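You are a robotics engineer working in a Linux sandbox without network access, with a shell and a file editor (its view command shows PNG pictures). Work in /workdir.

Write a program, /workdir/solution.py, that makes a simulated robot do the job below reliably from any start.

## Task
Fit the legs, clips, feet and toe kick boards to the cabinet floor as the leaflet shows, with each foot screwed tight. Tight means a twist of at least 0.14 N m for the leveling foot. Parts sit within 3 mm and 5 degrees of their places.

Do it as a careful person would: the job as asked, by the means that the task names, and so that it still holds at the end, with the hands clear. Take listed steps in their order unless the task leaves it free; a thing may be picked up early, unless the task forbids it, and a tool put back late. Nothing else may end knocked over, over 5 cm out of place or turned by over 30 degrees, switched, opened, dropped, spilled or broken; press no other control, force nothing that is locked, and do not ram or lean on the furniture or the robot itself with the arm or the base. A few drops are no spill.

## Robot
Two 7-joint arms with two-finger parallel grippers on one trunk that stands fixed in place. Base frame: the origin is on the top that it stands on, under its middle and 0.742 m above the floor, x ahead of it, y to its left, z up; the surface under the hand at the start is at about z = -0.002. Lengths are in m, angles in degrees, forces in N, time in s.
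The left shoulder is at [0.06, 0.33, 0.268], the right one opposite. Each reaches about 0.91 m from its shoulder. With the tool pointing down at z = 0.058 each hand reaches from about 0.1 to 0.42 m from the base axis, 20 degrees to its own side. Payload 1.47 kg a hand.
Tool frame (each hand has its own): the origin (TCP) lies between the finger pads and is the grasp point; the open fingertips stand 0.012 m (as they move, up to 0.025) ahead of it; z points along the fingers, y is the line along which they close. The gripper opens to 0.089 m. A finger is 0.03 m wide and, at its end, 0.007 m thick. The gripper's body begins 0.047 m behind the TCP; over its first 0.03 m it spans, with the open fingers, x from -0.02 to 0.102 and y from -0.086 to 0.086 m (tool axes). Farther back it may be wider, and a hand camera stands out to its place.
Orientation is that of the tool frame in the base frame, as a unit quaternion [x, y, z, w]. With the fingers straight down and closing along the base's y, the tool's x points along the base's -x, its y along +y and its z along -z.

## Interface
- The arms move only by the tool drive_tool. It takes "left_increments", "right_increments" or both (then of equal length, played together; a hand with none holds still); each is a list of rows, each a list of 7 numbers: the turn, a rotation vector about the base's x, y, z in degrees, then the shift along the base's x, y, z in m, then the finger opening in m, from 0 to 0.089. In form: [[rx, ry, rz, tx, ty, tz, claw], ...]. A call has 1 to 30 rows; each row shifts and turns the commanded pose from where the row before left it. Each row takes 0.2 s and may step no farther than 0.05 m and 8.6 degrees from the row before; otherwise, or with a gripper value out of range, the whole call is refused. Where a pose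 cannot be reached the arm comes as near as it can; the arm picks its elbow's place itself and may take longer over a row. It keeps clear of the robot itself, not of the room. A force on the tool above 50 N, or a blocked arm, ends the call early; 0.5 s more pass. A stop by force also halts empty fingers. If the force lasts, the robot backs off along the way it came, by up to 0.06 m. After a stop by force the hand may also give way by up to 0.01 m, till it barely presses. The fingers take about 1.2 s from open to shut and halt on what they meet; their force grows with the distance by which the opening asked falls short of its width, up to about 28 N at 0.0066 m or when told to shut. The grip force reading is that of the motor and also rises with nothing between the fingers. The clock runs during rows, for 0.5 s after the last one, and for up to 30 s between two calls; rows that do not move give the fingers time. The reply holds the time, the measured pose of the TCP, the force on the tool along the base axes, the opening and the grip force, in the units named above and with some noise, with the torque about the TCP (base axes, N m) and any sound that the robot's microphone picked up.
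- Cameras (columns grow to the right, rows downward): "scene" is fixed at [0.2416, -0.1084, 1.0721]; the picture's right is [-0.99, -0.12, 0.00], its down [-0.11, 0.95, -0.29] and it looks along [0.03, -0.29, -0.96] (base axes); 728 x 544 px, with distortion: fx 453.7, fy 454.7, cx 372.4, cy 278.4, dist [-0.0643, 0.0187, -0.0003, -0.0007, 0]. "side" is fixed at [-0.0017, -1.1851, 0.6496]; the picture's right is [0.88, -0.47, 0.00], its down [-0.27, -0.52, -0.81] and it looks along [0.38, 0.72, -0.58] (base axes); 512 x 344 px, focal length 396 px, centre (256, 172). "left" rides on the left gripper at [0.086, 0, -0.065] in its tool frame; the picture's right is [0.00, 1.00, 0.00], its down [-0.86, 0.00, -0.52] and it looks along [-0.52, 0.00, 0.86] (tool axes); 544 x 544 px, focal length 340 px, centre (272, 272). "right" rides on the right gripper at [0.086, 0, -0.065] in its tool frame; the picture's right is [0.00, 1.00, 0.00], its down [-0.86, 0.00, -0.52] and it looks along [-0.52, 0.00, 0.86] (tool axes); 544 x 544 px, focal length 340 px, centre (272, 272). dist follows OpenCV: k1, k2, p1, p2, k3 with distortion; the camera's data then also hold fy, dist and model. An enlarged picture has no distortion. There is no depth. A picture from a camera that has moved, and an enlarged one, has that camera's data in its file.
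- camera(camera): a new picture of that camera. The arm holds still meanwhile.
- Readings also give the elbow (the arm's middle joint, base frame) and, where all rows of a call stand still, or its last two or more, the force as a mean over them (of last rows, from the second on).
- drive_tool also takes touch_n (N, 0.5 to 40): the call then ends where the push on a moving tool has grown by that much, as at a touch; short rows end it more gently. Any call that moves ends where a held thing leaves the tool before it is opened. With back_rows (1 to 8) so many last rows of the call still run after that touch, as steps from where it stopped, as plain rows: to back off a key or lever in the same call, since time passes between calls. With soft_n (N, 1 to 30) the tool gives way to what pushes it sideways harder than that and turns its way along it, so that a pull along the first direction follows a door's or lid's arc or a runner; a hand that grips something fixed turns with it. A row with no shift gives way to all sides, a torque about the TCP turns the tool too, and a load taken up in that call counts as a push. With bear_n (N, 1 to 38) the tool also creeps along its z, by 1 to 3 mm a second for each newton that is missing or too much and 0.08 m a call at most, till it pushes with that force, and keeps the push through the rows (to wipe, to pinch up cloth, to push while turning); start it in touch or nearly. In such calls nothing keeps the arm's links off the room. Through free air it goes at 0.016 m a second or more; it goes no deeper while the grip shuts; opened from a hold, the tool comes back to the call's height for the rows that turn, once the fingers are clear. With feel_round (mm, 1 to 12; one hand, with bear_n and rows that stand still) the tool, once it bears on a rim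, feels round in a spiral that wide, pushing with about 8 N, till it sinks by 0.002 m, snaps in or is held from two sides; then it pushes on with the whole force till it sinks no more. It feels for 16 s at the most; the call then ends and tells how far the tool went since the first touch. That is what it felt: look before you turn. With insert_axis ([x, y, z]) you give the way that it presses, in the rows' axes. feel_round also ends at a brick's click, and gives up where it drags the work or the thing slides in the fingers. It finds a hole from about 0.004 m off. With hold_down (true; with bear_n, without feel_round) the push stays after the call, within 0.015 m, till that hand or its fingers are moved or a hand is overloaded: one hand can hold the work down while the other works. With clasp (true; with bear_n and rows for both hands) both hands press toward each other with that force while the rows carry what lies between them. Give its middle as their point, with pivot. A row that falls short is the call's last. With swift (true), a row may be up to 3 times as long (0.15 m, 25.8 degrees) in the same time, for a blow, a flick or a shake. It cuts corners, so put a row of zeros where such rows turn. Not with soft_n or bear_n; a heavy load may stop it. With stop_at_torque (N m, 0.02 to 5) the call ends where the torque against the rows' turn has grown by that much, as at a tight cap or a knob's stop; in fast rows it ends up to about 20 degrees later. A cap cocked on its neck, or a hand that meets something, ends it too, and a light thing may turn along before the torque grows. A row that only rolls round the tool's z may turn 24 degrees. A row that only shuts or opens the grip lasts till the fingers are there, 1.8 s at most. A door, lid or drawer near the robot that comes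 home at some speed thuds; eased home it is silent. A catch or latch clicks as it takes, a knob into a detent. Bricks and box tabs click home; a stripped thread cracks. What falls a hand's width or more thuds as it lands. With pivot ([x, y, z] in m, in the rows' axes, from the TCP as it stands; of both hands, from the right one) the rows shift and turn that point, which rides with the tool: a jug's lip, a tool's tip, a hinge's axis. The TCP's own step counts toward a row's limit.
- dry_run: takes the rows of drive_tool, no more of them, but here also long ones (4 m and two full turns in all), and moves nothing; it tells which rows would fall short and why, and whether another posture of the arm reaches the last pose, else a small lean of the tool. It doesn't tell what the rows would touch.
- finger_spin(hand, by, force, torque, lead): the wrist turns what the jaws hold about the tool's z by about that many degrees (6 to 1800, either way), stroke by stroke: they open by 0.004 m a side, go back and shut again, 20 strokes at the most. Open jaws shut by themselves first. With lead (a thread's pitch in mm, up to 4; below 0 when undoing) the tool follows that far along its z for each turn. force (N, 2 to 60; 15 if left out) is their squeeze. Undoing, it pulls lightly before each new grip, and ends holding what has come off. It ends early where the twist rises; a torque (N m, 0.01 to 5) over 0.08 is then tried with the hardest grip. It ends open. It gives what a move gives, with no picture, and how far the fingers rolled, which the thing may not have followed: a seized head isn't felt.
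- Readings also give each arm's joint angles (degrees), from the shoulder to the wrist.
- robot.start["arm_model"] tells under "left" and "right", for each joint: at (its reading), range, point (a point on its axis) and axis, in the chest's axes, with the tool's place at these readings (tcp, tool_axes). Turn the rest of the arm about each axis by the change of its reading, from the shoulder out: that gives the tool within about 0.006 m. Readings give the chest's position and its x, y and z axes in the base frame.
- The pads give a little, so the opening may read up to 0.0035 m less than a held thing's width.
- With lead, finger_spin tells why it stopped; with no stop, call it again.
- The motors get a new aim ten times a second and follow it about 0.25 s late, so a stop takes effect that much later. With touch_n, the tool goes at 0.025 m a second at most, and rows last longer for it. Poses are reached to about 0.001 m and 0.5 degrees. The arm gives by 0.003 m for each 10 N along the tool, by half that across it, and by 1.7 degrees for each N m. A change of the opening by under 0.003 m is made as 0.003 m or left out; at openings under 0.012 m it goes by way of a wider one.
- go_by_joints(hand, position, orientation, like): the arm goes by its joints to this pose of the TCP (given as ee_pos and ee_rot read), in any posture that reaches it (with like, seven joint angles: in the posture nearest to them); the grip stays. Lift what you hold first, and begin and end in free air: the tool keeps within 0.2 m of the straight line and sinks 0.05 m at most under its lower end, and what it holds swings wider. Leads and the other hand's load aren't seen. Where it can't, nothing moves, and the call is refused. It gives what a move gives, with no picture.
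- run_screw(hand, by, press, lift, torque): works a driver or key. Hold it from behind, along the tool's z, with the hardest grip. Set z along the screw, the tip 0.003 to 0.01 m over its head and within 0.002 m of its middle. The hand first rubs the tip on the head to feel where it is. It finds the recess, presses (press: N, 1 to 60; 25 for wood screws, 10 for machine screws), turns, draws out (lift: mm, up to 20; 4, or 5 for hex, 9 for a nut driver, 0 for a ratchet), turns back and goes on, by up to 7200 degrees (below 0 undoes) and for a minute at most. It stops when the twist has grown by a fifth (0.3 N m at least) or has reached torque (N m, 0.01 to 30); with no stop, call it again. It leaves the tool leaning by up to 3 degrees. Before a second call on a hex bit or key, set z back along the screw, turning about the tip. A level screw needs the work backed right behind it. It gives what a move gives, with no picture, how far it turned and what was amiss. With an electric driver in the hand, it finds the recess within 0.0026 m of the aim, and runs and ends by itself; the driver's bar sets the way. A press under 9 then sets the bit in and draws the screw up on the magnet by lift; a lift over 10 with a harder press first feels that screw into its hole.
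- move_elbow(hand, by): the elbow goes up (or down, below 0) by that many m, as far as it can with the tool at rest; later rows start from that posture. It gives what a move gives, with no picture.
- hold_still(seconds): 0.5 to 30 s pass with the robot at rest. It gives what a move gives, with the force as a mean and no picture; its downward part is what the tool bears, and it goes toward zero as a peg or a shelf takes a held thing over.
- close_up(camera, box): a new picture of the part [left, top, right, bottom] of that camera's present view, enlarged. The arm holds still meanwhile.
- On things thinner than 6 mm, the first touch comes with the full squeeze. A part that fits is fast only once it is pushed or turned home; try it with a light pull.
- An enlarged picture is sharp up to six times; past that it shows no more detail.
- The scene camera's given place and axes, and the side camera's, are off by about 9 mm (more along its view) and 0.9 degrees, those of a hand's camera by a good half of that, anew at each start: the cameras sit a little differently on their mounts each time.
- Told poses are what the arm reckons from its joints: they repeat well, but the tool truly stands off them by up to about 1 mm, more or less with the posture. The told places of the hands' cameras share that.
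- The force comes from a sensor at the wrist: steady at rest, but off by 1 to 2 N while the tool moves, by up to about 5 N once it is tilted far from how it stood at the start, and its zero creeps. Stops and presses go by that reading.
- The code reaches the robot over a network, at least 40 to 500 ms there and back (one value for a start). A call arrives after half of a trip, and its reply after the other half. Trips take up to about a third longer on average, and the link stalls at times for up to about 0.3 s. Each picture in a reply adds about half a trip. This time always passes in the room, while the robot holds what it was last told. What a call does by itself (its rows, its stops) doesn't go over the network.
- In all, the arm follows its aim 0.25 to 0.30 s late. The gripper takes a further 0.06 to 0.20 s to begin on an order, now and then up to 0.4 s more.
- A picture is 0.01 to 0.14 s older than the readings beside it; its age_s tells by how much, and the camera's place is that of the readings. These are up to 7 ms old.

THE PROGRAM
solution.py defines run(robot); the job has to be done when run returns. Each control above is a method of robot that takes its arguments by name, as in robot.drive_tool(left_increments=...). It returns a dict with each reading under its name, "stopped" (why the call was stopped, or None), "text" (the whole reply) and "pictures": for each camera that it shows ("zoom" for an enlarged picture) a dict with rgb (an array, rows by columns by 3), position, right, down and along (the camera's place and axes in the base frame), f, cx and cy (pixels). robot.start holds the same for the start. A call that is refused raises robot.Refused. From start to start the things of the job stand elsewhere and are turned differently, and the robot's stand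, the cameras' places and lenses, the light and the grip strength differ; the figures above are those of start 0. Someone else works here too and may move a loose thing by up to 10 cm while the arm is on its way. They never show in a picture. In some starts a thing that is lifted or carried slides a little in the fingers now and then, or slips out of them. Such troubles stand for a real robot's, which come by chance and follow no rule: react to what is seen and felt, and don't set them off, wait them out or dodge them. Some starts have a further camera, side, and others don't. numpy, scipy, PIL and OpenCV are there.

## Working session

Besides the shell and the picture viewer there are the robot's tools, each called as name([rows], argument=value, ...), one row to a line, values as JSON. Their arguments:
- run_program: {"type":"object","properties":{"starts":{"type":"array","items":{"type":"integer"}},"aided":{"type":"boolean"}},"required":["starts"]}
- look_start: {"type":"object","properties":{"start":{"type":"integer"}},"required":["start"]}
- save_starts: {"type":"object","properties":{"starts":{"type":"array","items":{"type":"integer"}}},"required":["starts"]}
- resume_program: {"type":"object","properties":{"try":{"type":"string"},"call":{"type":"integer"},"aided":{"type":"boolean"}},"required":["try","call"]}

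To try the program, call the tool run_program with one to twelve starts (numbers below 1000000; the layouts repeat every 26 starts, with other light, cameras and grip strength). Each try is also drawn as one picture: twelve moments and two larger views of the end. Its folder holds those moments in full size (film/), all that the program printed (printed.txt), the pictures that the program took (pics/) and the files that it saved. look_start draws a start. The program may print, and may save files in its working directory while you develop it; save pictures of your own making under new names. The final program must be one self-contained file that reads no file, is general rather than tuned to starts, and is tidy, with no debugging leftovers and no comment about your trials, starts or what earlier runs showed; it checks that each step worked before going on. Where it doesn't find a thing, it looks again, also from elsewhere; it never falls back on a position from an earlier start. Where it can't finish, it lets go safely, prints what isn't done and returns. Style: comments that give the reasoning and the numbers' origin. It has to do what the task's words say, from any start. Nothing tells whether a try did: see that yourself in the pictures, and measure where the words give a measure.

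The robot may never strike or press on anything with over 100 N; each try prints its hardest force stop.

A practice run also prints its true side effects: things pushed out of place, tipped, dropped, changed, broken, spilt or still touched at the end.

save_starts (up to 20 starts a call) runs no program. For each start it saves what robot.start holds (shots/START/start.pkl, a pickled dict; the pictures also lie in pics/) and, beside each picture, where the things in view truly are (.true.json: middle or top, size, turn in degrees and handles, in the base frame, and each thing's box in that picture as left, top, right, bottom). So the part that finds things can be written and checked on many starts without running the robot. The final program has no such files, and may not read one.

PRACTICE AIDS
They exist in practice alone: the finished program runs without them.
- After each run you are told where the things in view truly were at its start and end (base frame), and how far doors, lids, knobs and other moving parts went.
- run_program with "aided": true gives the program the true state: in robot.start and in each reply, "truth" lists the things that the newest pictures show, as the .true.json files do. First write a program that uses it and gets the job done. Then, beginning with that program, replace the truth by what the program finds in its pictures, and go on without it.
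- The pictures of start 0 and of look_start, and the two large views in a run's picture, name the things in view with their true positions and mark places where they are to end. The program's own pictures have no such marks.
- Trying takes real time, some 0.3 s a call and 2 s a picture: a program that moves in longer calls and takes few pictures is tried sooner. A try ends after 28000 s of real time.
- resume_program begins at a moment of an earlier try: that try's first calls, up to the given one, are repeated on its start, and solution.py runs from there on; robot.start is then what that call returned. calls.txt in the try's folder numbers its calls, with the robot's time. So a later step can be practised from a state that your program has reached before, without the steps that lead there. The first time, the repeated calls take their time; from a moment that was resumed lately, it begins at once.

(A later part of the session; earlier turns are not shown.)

View /workdir/v/a.jpg

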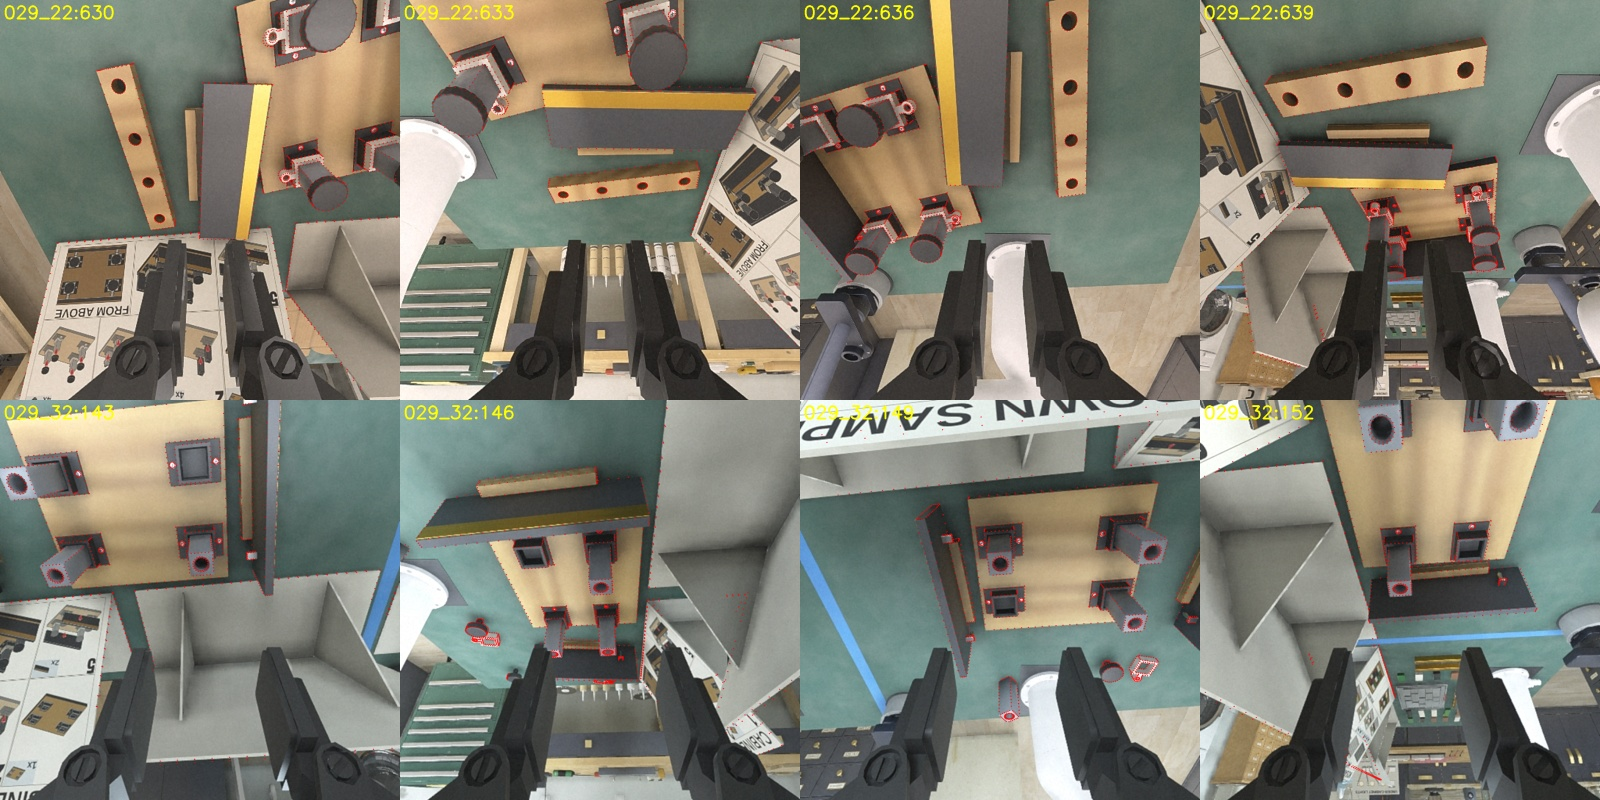

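```bash
cd /workdir && wc -l src/* dev/* && ls
```

```text
     27 src/00_head.py
    111 src/10_geometry.py
    157 src/20_arm.py
    202 src/30_parts.py
    294 src/40_vision.py
    185 src/45_scene.py
    215 src/50_motion.py
    139 src/60_looking.py
    246 src/70_grips.py
    258 src/80_fitting.py
     96 src/90_job.py
      0 dev/__pycache__
      8 dev/build.py
      8 dev/ed.py
     79 dev/h_log.py
     14 dev/h_open.py
     20 dev/h_rest.py
     27 dev/h_self.py
     33 dev/h_survey.py
     16 dev/h_x.py
     42 dev/kin.py
      3 dev/lg.sh
     63 dev/lib0.py
      3 dev/ls.sh
     45 dev/meas.py
     19 dev/mont.py
     29 dev/ov.py
      3 dev/par.sh
     12 dev/show.py
   1950 dev/sol.py
     17 dev/t_dbg.py
     20 dev/t_foot.py
     32 dev/t_hole.py
     26 dev/t_mc.py
     46 dev/t_plan.py
     21 dev/t_search.py
     11 dev/t_self.py
     25 dev/t_stuck.py
     66 dev/vt.py
   4568 totalwc: dev/__pycache__: Is a directory
```

```bash
cd /workdir && cat src/00_head.py src/10_geometry.py src/20_arm.py src/30_parts.py
```

```text
"""Fits legs, clips, feet and toe kick boards to the cabinet floor.

Lengths are in mm and angles in degrees; only the calls to the robot are in metres.
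A pose is a 4 x 4 matrix.
"""
import contextlib
import functools
import itertools
from collections import namedtuple
from operator import itemgetter

import cv2
import numpy as np
from numpy.linalg import det, inv, norm
from scipy.ndimage import distance_transform_edt
from scipy.sparse.csgraph import dijkstra
from scipy.spatial.transform import Rotation

first = itemgetter(0)


class Setback(Exception):
    """A step did not work; the message says what was seen or felt."""


class Refusal(Setback):
    """A move could not be made, and no harm was done."""
# ---------------------------------------------------------------- geometry

def shift(x=0.0, y=0.0, z=0.0):
    pose = np.eye(4)
    pose[:3, 3] = x, y, z
    return pose


def turn(axis, degrees):
    """A turn about 'x', 'y' or 'z'; an array of angles gives a stack of poses."""
    angle = np.radians(degrees)
    i, j = {'x': (1, 2), 'y': (2, 0), 'z': (0, 1)}[axis]
    pose = np.zeros(np.shape(angle) + (4, 4)) + np.eye(4)
    pose[..., i, i] = pose[..., j, j] = np.cos(angle)
    pose[..., j, i] = np.sin(angle)
    pose[..., i, j] = -np.sin(angle)
    return pose


def down(yaw, lean=0.0):
    """The tool pointing down with its camera toward `yaw`, then leant about its closing axis."""
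    return turn('z', yaw) @ turn('x', 180) @ turn('y', lean)


def apply(pose, points):
    return points @ np.swapaxes(pose[..., :3, :3], -1, -2) + pose[..., None, :3, 3]


def moved(pose, step):
    """The pose after a step: a shift, then a rotation vector about its origin, in base axes."""
    after = pose.copy()
    after[:3, 3] += step[:3]
    after[:3, :3] = Rotation.from_rotvec(step[3:], degrees=True).as_matrix() @ pose[:3, :3]
    return after


def step_to(start, end):
    """The step that `moved` needs to get from one pose to another."""
    rotation = Rotation.from_matrix(end[:3, :3] @ start[:3, :3].T)
    return np.concatenate([end[:3, 3] - start[:3, 3], rotation.as_rotvec(degrees=True)])


def apart(a, b):
    return norm(a[:3, 3] - b[:3, 3])


def heading(pose):
    return np.degrees(np.arctan2(pose[1, 0], pose[0, 0]))


def unit(vectors):
    return vectors / (norm(vectors, axis=-1, keepdims=True) + 1e-9)


class Block(namedtuple('Block', 'pose half round')):
    """A box with these half sizes or, if round, the cylinder along z that fills it."""

    def at(self, pose):
        return Block(pose @ self.pose, self.half, self.round)

    def local(self, points):
        return (points - self.pose[:3, 3]) @ self.pose[:3, :3]

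    def distance(self, points):
        """Signed distance of the points from the surface."""
        local = self.local(points)
        out = np.abs(local) - self.half
        if self.round:
            out[..., 1] = norm(local[..., :2], axis=-1) - self.half[0]
            out = out[..., 1:]
        return norm(np.maximum(out, 0), axis=-1) + np.minimum(out.max(-1), 0)

    def hides(self, points, eye, swell):
        """Which points the block, grown by `swell`, hides from the eye."""
        start = self.local(points)
        ray = self.local(eye) - start + 1e-9
        half = np.maximum(self.half + swell, 0.01)
        enter = (-np.sign(ray) * half - start) / ray
        leave = (np.sign(ray) * half - start) / ray
        if self.round:
            square = (ray[:, :2] ** 2).sum(1)
            nearest = -(start * ray)[:, :2].sum(1) / square
            inside = nearest ** 2 - ((start[:, :2] ** 2).sum(1) - half[0] ** 2) / square
            chord = np.sqrt(np.maximum(inside, 0))
            enter[:, 0], leave[:, 0] = nearest - chord, nearest + chord
        return np.maximum(enter.max(1), 0) < np.minimum(leave.min(1), 1)


def box(length, width, low, high, x=0.0, y=0.0):
    return Block(shift(x, y, (low + high) / 2), np.array([length, width, high - low]) / 2, False)


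def cylinder(diameter, low, high, x=0.0, y=0.0):
    return box(diameter, diameter, low, high, x, y)._replace(round=True)


FAR = 60.0  # A clearance above this makes no difference to any choice.


def clearance(centres, radii, blocks):
    """For each set of balls (sets x balls x 3), its least distance from the blocks, up to FAR."""
    least = np.full(centres.shape[:2], FAR)
    low = centres.min(0) - radii[:, None] - FAR
    high = centres.max(0) + radii[:, None] + FAR
    for block in blocks:
        middle, span = block.pose[:3, 3], np.abs(block.pose[:3, :3]) @ block.half
        near = ((low < middle + span) & (high > middle - span)).all(1)
        if near.any():
            gaps = block.distance(centres[:, near]) - radii[near]
            least[:, near] = np.minimum(least[:, near], gaps)
    return least.min(1)
# ---------------------------------------------------------------- the robot's build

# From each joint to the next, the last to the TCP; the joints turn about z and y by turns.
# These and the ranges (less a few degrees) are those of robot.start["arm_model"]. Joint 6 stays
# above zero, though: at -12 the wrist is singular, and the robot carries nothing through there.
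LINKS = np.array([[0, 0, 0], [0, 0, 0], [0, 0, 293], [52.5, 0, 0], [-77.5, 0, 342.5],
                  [0, 0, 0], [-76, 0, 247]])
LOWEST = np.array([-172, -112, -172, 0, -172, 2, -172])
HIGHEST = np.array([172, 114, 172, 180, 172, 174, 172])
WIDEST = 89.0


def rod(start, end, radius):
    """Balls (x, y, z, radius) that fill a rod with round ends."""
    count = int(norm(np.subtract(end, start)) / radius + 1.99)
    return np.c_[np.linspace(start, end, count), np.full(count, radius)]


# The shell round each joint's frame, sized from pictures of the arms.
SHELLS = [np.vstack(rods) for rods in (
    [rod((0, 0, -230), (0, 0, 0), 51)],
    [rod((0, 35, 0), (0, 70, 0), 48), rod((0, 70, 37), (0, 70, 110), 48),
     rod((0, 35, 140), (0, 0, 160), 48)],
    [rod((0, 0, -95), (0, 0, -55), 46), rod((26, 0, -27), (52, 0, 0), 46)],
    [rod((0, -70, 0), (-77, -68, 60), 45), rod((-77, -33, 75), (-77, 0, 90), 44),
     rod((-77, 0, 125), (-77, 0, 190), 44)],
    [rod((0, -35, -140), (0, -70, -110), 32), rod((0, -72, -85), (0, -75, -30), 32),
     rod((0, -60, 0), (0, 20, 0), 43)],
    [rod((-38, 0, 0), (-76, 0, -10), 41), rod((-76, 0, 20), (-76, 0, 110), 41)])]


def fingertip(opening):
    """How far the fingertips stand ahead of the TCP: they swing on 54.7 mm links."""
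    return np.sqrt(54.7 ** 2 - (opening / 2 - 9.5) ** 2) - 30


def hand_balls(opening):
    """The gripper as balls in the tool frame, sized from the task's text and from pictures."""
    half, tip = opening / 2, fingertip(opening)
    swing = np.arcsin((half - 9.5) / 54.7) + np.radians(22)
    knuckle = np.array([0, np.sin(swing), np.cos(swing)])
    finger = [rod((-11.5, half + 3.5, tip - 3.5), (11.5, half + 3.5, tip - 3.5), 4)]
    finger += [rod((-9, half + 6.5, tip - back), (9, half + 6.5, tip - back), 7)
               for back in (14, 24, 34)]
    finger += [rod((-6, half + 11, tip - 48), (6, half + 11, tip - 48), 9),
               rod((0, half + 21, tip - 58), (0, 35, -94) + 50 * knuckle, 10),
               rod((0, 35, -94) + 38 * knuckle, (0, 35, -94) + 26 * knuckle, 10)]
    body = [rod((x, -38, -62), (x, 38, -62), 16) for x in (-9, 9)]
    body += [rod((0, -24, -85), (0, 24, -85), 30), rod((0, -20, -120), (0, 20, -120), 32),
             rod((-36, 0, -92), (-36, 0, -106), 22), rod((0, -44, -162), (0, 44, -162), 14),
             rod((39, 0, -121), (78, 0, -93), 9), [[95, 0, -81, 24]]]
    return np.vstack([np.vstack(finger), np.vstack(finger) * [1, -1, 1, 1], *body])


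def ball_gap(a, a_radii, b, b_radii):
    """The least gap between two sets of balls, for each of several postures."""
    squares = ((a ** 2).sum(2)[:, :, None] + (b ** 2).sum(2)[:, None]
               - 2 * a @ b.transpose(0, 2, 1))
    return (np.sqrt(np.abs(squares)) - a_radii[:, None] - b_radii).min((1, 2))


class Arm:
    """One arm: its kinematics, and what it was last told."""

    def __init__(self, name, side):
        self.name, self.side = name, side
        self.shoulder = np.array([60, 330 * side, 268.0])
        # Both arms are built alike, but the left one reads its roll joints the other way round.
        self.signs = np.array([-side, 1, -side, 1, -side, 1, -side])
        self.parked = np.array([95.0 * side, -20, 0, 115, 0, 85, 0])  # High up, out to its side.
        self.opening = WIDEST
        self.held = self.grip = self.origin = None  # What it holds, how, and where that lay.
        self.refused = []  # Postures to which the robot found no way.

    def read(self, reply):
        def reading(key):
            return np.array(reply[f'{self.name}_{key}'], float)
        self.tool = shift(*1000 * reading('ee_pos'))
        self.tool[:3, :3] = Rotation.from_quat(reading('ee_rot')).as_matrix()
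        self.joints = reading('joint angles') * self.signs
        self.force, self.torque = reading('force'), reading('torque')
        self.width = 1000 * float(reading('gripper_width'))

    def frames(self, postures):
        """Postures x 7 poses, one for each joint; the last is the tool's."""
        postures = np.atleast_2d(postures) + [0, 0, 0, 0, 0, 0, 180]
        chain = [shift(*self.shoulder)]
        for j, link in enumerate(LINKS):
            chain.append(chain[-1] @ shift(*link) @ turn('zy'[j % 2], postures[:, j]))
        return np.stack(chain[1:], 1)

    def shells(self, frames, joints=range(6)):
        """Centres and radii of the balls round these joints."""
        centres = [apply(frames[:, j], SHELLS[j][:, :3]) for j in joints]
        return np.concatenate(centres, 1), np.concatenate([SHELLS[j][:, 3] for j in joints])

    def load(self):
        """The hand and what it holds, as balls in the tool frame."""
        balls = hand_balls(self.width)
        if self.held:
            return np.vstack([balls, self.held.kind.balls(inv(self.grip.tool))])
        return balls

    def balls(self):
        """The whole arm where it stands, as balls."""
        centres, radii = self.shells(self.frames(self.joints))
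        hand = hand_balls(self.width)
        return np.vstack([np.c_[centres[0], radii],
                          np.c_[apply(self.tool, hand[:, :3]), hand[:, 3]]])

    def postures(self, tool):
        """All postures that reach a pose. With the last joint set, the rest is closed form."""
        q7 = np.arange(-168, 169, 4.0)
        wrist = tool @ turn('z', -q7 - 180) @ shift(*-LINKS[6])
        reach = wrist[:, :3, 3] - self.shoulder
        upper, lower = LINKS[2] + LINKS[3], LINKS[4]
        with np.errstate(invalid='ignore'):
            bend = np.arccos(((reach ** 2).sum(1) - upper @ upper - lower @ lower)
                             / (2 * norm(upper) * norm(lower)))
            q4 = np.degrees(bend + np.arccos(unit(upper) @ unit(lower)))
            # The line from shoulder to wrist is known in the forearm's frame and in the wrist's;
            # joints 5 and 6 have to turn the one into the other.
            a = turn('y', -q4)[:, :3, :3] @ upper + lower
            b = np.einsum('nji,nj->ni', wrist[:, :3, :3], reach)
            spread = np.arccos(a[:, 2] / np.hypot(b[:, 0], b[:, 2]))
        found = []
        for flip, over in itertools.product((1, -1), repeat=2):
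            q6 = np.degrees(flip * spread - np.arctan2(b[:, 0], b[:, 2]))
            c = np.einsum('nij,nj->ni', turn('y', q6)[:, :3, :3], b)
            q5 = np.degrees(np.arctan2(a[:, 1], a[:, 0]) - np.arctan2(c[:, 1], c[:, 0]))
            rest = wrist @ turn('y', -q6) @ turn('z', -q5) @ turn('y', -q4)
            three = np.degrees([np.arctan2(over * rest[:, 1, 2], over * rest[:, 0, 2]),
                                over * np.arccos(np.clip(rest[:, 2, 2], -1, 1)),
                                np.arctan2(over * rest[:, 2, 1], -over * rest[:, 2, 0])])
            found.append(np.stack([*three, q4, q5, q6, q7], 1))
        found = (np.vstack(found) + 180) % 360 - 180
        return found[((found > LOWEST) & (found < HIGHEST)).all(1)]

    def follow(self, posture, end):
        """The postures on a straight tool move, which drive_tool makes with the least joint
        motion; None where the arm would lose its way (stretched out, or a joint at its stop)."""
        frames = self.frames(posture)[0]
        start = frames[6]
        step = step_to(start, end)
        count = int(max(norm(step[:3]) / 15, norm(step[3:]) / 10)) + 1
        path = [posture]
        for share in [*np.arange(1, count + 1) / count, 1]:
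            axes = np.array([frames[j, :3, 2 - j % 2] for j in range(7)])
            levers = (frames[6, :3, 3] - frames[:, :3, 3]) / 1000
            jacobian = np.c_[np.cross(axes, levers), axes].T
            miss = step_to(frames[6], moved(start, share * step))
            change = np.linalg.pinv(jacobian) @ np.r_[np.degrees(miss[:3] / 1000), miss[3:]]
            path.append(path[-1] + change)
            if np.abs(change).max() > 20 or (np.clip(path[-1], LOWEST, HIGHEST) != path[-1]).any():
                return None
            frames = self.frames(path[-1])[0]
# ---------------------------------------------------------------- the things of the job

def edges_of(block, rounding=0.0, hollow=False):
    """Points on a block's edges: each with the normals of the two faces that meet there, the
    radius by which the edge is rounded, and whether it shows other than as an outline.
    Of a hollow, only the rim round its mouth is given."""
    x, y, z = np.eye(3)
    core = block.half - rounding
    rows = []
    if block.round:
        around = turn('z', np.linspace(0, 360, int(10 + block.half[0]), False))[:, :3, 0]
        for out, up in itertools.product(around, (z,) if hollow else (z, -z)):
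            rows.append([*(out + up) * core, *(-out if hollow else out), *up, rounding, 1])
        if not hollow:
            for a, b, height in itertools.product((x, -x), (y, -y), (-0.6, -0.2, 0.2, 0.6)):
                rows.append([*z * core * height, *a, *b, block.half[0], 0])
    else:
        for a, b in itertools.combinations((x, -x, y, -y, -z, z), 2):
            along = np.cross(a, b) * core
            if along.any() and (b is z or not hollow):
                count = int(1.7 * norm(along) ** 0.5)
                for share in (2 * np.arange(count) + 1) / count - 1:
                    rows.append([*(a + b) * core + 0.93 * share * along,
                                 *(-a if hollow else a), *b, rounding, 1])
    rows = np.array(rows)
    rotation = block.pose[:3, :3].T
    return np.c_[apply(block.pose, rows[:, :3]), rows[:, 3:6] @ rotation,
                 rows[:, 6:9] @ rotation, rows[:, 9:]]


def square_ring(outer, inner, low, high):
    wall = box((outer - inner) / 2, outer, low, high, (outer + inner) / 4)
    return [wall.at(turn('z', angle)) for angle in (0, 90, 180, 270)]


class Kind:
    """The shape and looks of one kind of thing.

    marks: points on its top, by colour.  rests: the ways it can lie, as turns from upright.
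    spins: how many turns about its z leave it alike.  twins: moves that leave it nearly alike.
    """

    def __init__(self, name, count, colour, blocks, edges, holes=(), marks=None, rests=(),
                 spins=1, twins=()):
        self.name, self.count, self.colour, self.blocks = name, count, colour, blocks
        self.spins, self.twins = spins, twins
        edges = np.vstack(edges)
        # Where one block carries on another's face there is no edge to be seen.
        beside = edges[:, :3] + (edges[:, 9:10] + 0.6) * edges[:, 3:6] - 0.3 * edges[:, 6:9]
        self.edges = np.vstack([edges[self.distance(beside) > 0],
                                *[edges_of(hole, hollow=True) for hole in holes]])
        self.skin = np.vstack([edges_of(block)[:, :3] for block in blocks])
        low, high = self.skin.min(0), self.skin.max(0)
        self.middle, self.size = (low + high) / 2, (high - low).max()
        self.rests = [self.resting(rest) for rest in (np.eye(4), *rests)]
        self.layings = [self.resting(rest) for rest in (np.eye(4), *rests) if not rest[2, 3]]
        self.grain = max(3.0, self.size / 55)  # The step of the coarse search.
        # Random points, brought to the surface along the slope of the distance.
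        points = np.random.default_rng(0).uniform(low - 2, high + 2, (9000, 3))
        for hole in holes:
            points = points[(hole.distance(points) > 2) | (not hole.round)]
        points = points[np.abs(self.distance(points) - 1) < 1][:400]
        depth = self.distance(points)[:, None]
        normals = unit(self.distance(points[:, None] + 0.01 * np.eye(3)) - depth)
        self.marks = {colour: (points - depth * normals, normals)}
        for key, at in (marks or {}).items():
            self.marks[key] = np.array(at, float), np.tile([0, 0, 1], (len(at), 1))

    def distance(self, points):
        return np.min([block.distance(points) for block in self.blocks], 0)

    def resting(self, rotation):
        """Its pose when turned like this on a table, with its middle over the origin."""
        x, y, _ = rotation[:3, :3] @ self.middle
        return shift(-x, -y, -(self.skin @ rotation[2, :3]).min()) @ rotation

    def outline(self, pose, eye):
        """The edge points that show from the eye, and the way out across each edge."""
        eye = apply(inv(pose), eye)[0]
        centres, a, b, radii, creases = np.split(self.edges, [3, 6, 9, 10], 1)
        sight = unit(eye - centres)
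        faces = sum((normal * sight).sum(1, keepdims=True) > 0 for normal in (a, b))
        across = unit(np.cross(np.cross(a, b), sight))
        across *= np.sign((across * (a + b)).sum(1, keepdims=True) + 1e-9)
        out = np.where(faces == 1, across, unit(a + b))
        points = centres + radii * out
        hidden = self.hides(np.vstack([points + out, centres + (radii + 0.7) * (a + b) * creases]),
                            eye).reshape(2, -1).all(0)
        shows = ((faces == 1) | (faces * creases == 2))[:, 0] & ~hidden
        return apply(pose, points[shows]), across[shows] @ pose[:3, :3].T

    def tops(self, colour, pose, eye):
        """The marks that face up and show from the eye. Side faces mirror the green mat."""
        points, normals = self.marks[colour]
        points = (points + 0.5 * normals)[normals @ pose[2, :3] > 0.4]
        return apply(pose, points[~self.hides(points, apply(inv(pose), eye)[0])])

    def hides(self, points, eye):
        return np.any([block.hides(points, eye, 0.2) for block in self.blocks], 0)

    def balls(self, pose):
        return np.c_[apply(pose, self.skin[::2]), np.zeros(len(self.skin[::2]))]


# All sizes were measured in close-ups of the parts. Each kind's frame is under its middle when
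# it stands upright; the clip's is under the middle of its square.
SOCKETS = [shift(x, y, 21) for x in (-90, 90) for y in (-52.3, 52.3)]
EYE = 33.0  # From the middle of a clip's square to its eye, along x.
PIN = 16.0  # From a board's mid-plane to its pins, along y.


def make_floor():
    panel, plate, socket = box(260, 230, 0, 18), box(68, 50, -3, 0), box(42, 42, 0, 18)
    screws = [cylinder(7, 0, 1, x).at(place) for place in SOCKETS for x in (-28, 28)]
    blocks = [panel, *[block.at(place) for place in SOCKETS for block in (plate, socket)]]
    marks = {'wood': list(itertools.product((-120, -30, 30, 120), (-105, 0, 105), [18])),
             'black': [place[:3, 3] + [x, y, 9] for place in SOCKETS
                       for x in (-12, 12) for y in (-12, 12)]}
    return Kind('cabinet floor', 1, 'wood', blocks, [edges_of(block) for block in blocks], screws,
                marks, spins=2)


def make_leg():
    bar = box(30, 30, 0, 85)
    return Kind('leg', 4, 'grey', [bar], [edges_of(bar, 1.5)],
                holes=[cylinder(19.5, 84, 85), cylinder(16.5, 60, 84.6)],
                rests=[turn('y', 90)], spins=4)


def make_clip():
    neck, eye = box(8, 10, 0, 14, 23), cylinder(15.6, 0, 14, EYE)
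    edges = [edges_of(block) for block in (box(40.2, 40.2, 0, 14), neck, eye)]
    flip = shift(z=14) @ turn('x', 180)
    holes = [hole.at(side) for side in (np.eye(4), flip)
             for hole in (box(31.2, 31.2, 0, 14), cylinder(8.2, 0, 13.6, EYE))]
    return Kind('clip', 4, 'white', [*square_ring(40.2, 31.2, 0, 14), neck, eye], edges, holes,
                rests=[turn('y', -90), turn('x', 90), turn('x', -90)])


def make_foot():
    head, stem, tip = cylinder(43.8, 22.5, 35), cylinder(14.6, 3, 22.5), cylinder(9, 0, 3)
    # It can also lie on rim and tip, stand on its rim like a wheel, or lie on its head.
    return Kind('foot', 4, 'black', [head, stem, tip], [edges_of(head, 1), edges_of(stem, 1)],
                rests=[shift(z=5), turn('y', 51), turn('y', 90), turn('y', 180)], spins=24)


def make_board():
    plank = box(260, 12, 0, 90)
    brackets = [box(10, 14.5, 38, 42, x, 13.25) for x in (-90, 90)]
    pins = [cylinder(6, 21, 38, x, PIN) for x in (-90, 90)]
    return Kind('board', 2, 'black', [plank, *brackets, *pins],
                [edges_of(block) for block in (plank, *brackets)],
                rests=[shift(z=5), turn('x', 90)], twins=[shift(12), shift(-12), turn('z', 180)])


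def make_holder():
    bar = box(44, 260, 0, 26)
    holes = [cylinder(18, 5, 26, 0, y) for y in (-108, -36, 36, 108)]
    return Kind('foot holder', 1, 'wood', [bar], [edges_of(bar)], holes, spins=2,
                twins=[shift(y=72), shift(y=-72)])


def make_stand():
    rails = [box(150, 15, 0, 17, 0, y) for y in (-14.5, 14.5)]
    return Kind('board stand', 2, 'wood', rails, [edges_of(rail) for rail in rails], spins=2)


def make_leaflet():
    base = box(420, 193, 0, 3)
    sheet = box(420, 3, 0, 302).at(shift(y=-95, z=1) @ turn('x', -29))
    ribs = [box(4, 96 - y, 0, 1.6 * (y + 96), x, (96 + y) / 2)
            for x in (-140, 140) for y in (-50, 0, 30)]
    return Kind('leaflet', 4, 'white', [base, sheet, *ribs], [edges_of(base), edges_of(sheet)],
                twins=[turn('z', 180), shift(25), shift(-25)])


FLOOR, LEG, CLIP, FOOT, BOARD = make_floor(), make_leg(), make_clip(), make_foot(), make_board()
HOLDER, STAND, LEAFLET = make_holder(), make_stand(), make_leaflet()

# Where the leaflet puts each part, in the cabinet floor's frame and in the leaflet's order: the
# clips lie on the sockets with their eyes to the long edges, and the boards' pins drop into these.
SEATS = {LEG: SOCKETS,
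         CLIP: [place @ shift(z=18) @ turn('z', 90 * np.sign(place[1, 3])) for place in SOCKETS],
         FOOT: [place @ shift(z=65) for place in SOCKETS],
         BOARD: [turn('z', side) @ shift(0, -52.3 - EYE - PIN, 18) for side in (0, 180)]}
# How far above its seat each part meets the mouth of socket, leg or eye.
ENTRY = {LEG: 18, CLIP: 67, FOOT: 20, BOARD: 14}


class Thing:
    def __init__(self, kind, pose):
        self.kind, self.pose = kind, pose
        self.seat = None  # Once it is set in: its place in the cabinet floor's frame.
        self.home = False  # Whether it was felt to be right down, or tight.
        self.missed = False  # Whether a look from above has failed to show it.
        self.tries = []  # The arms and grips that were used on it, so that others get a turn.

    def blocks(self):
        return [block.at(self.pose) for block in self.kind.blocks]

    def middle(self):
        return apply(self.pose, self.kind.middle)[0]
```

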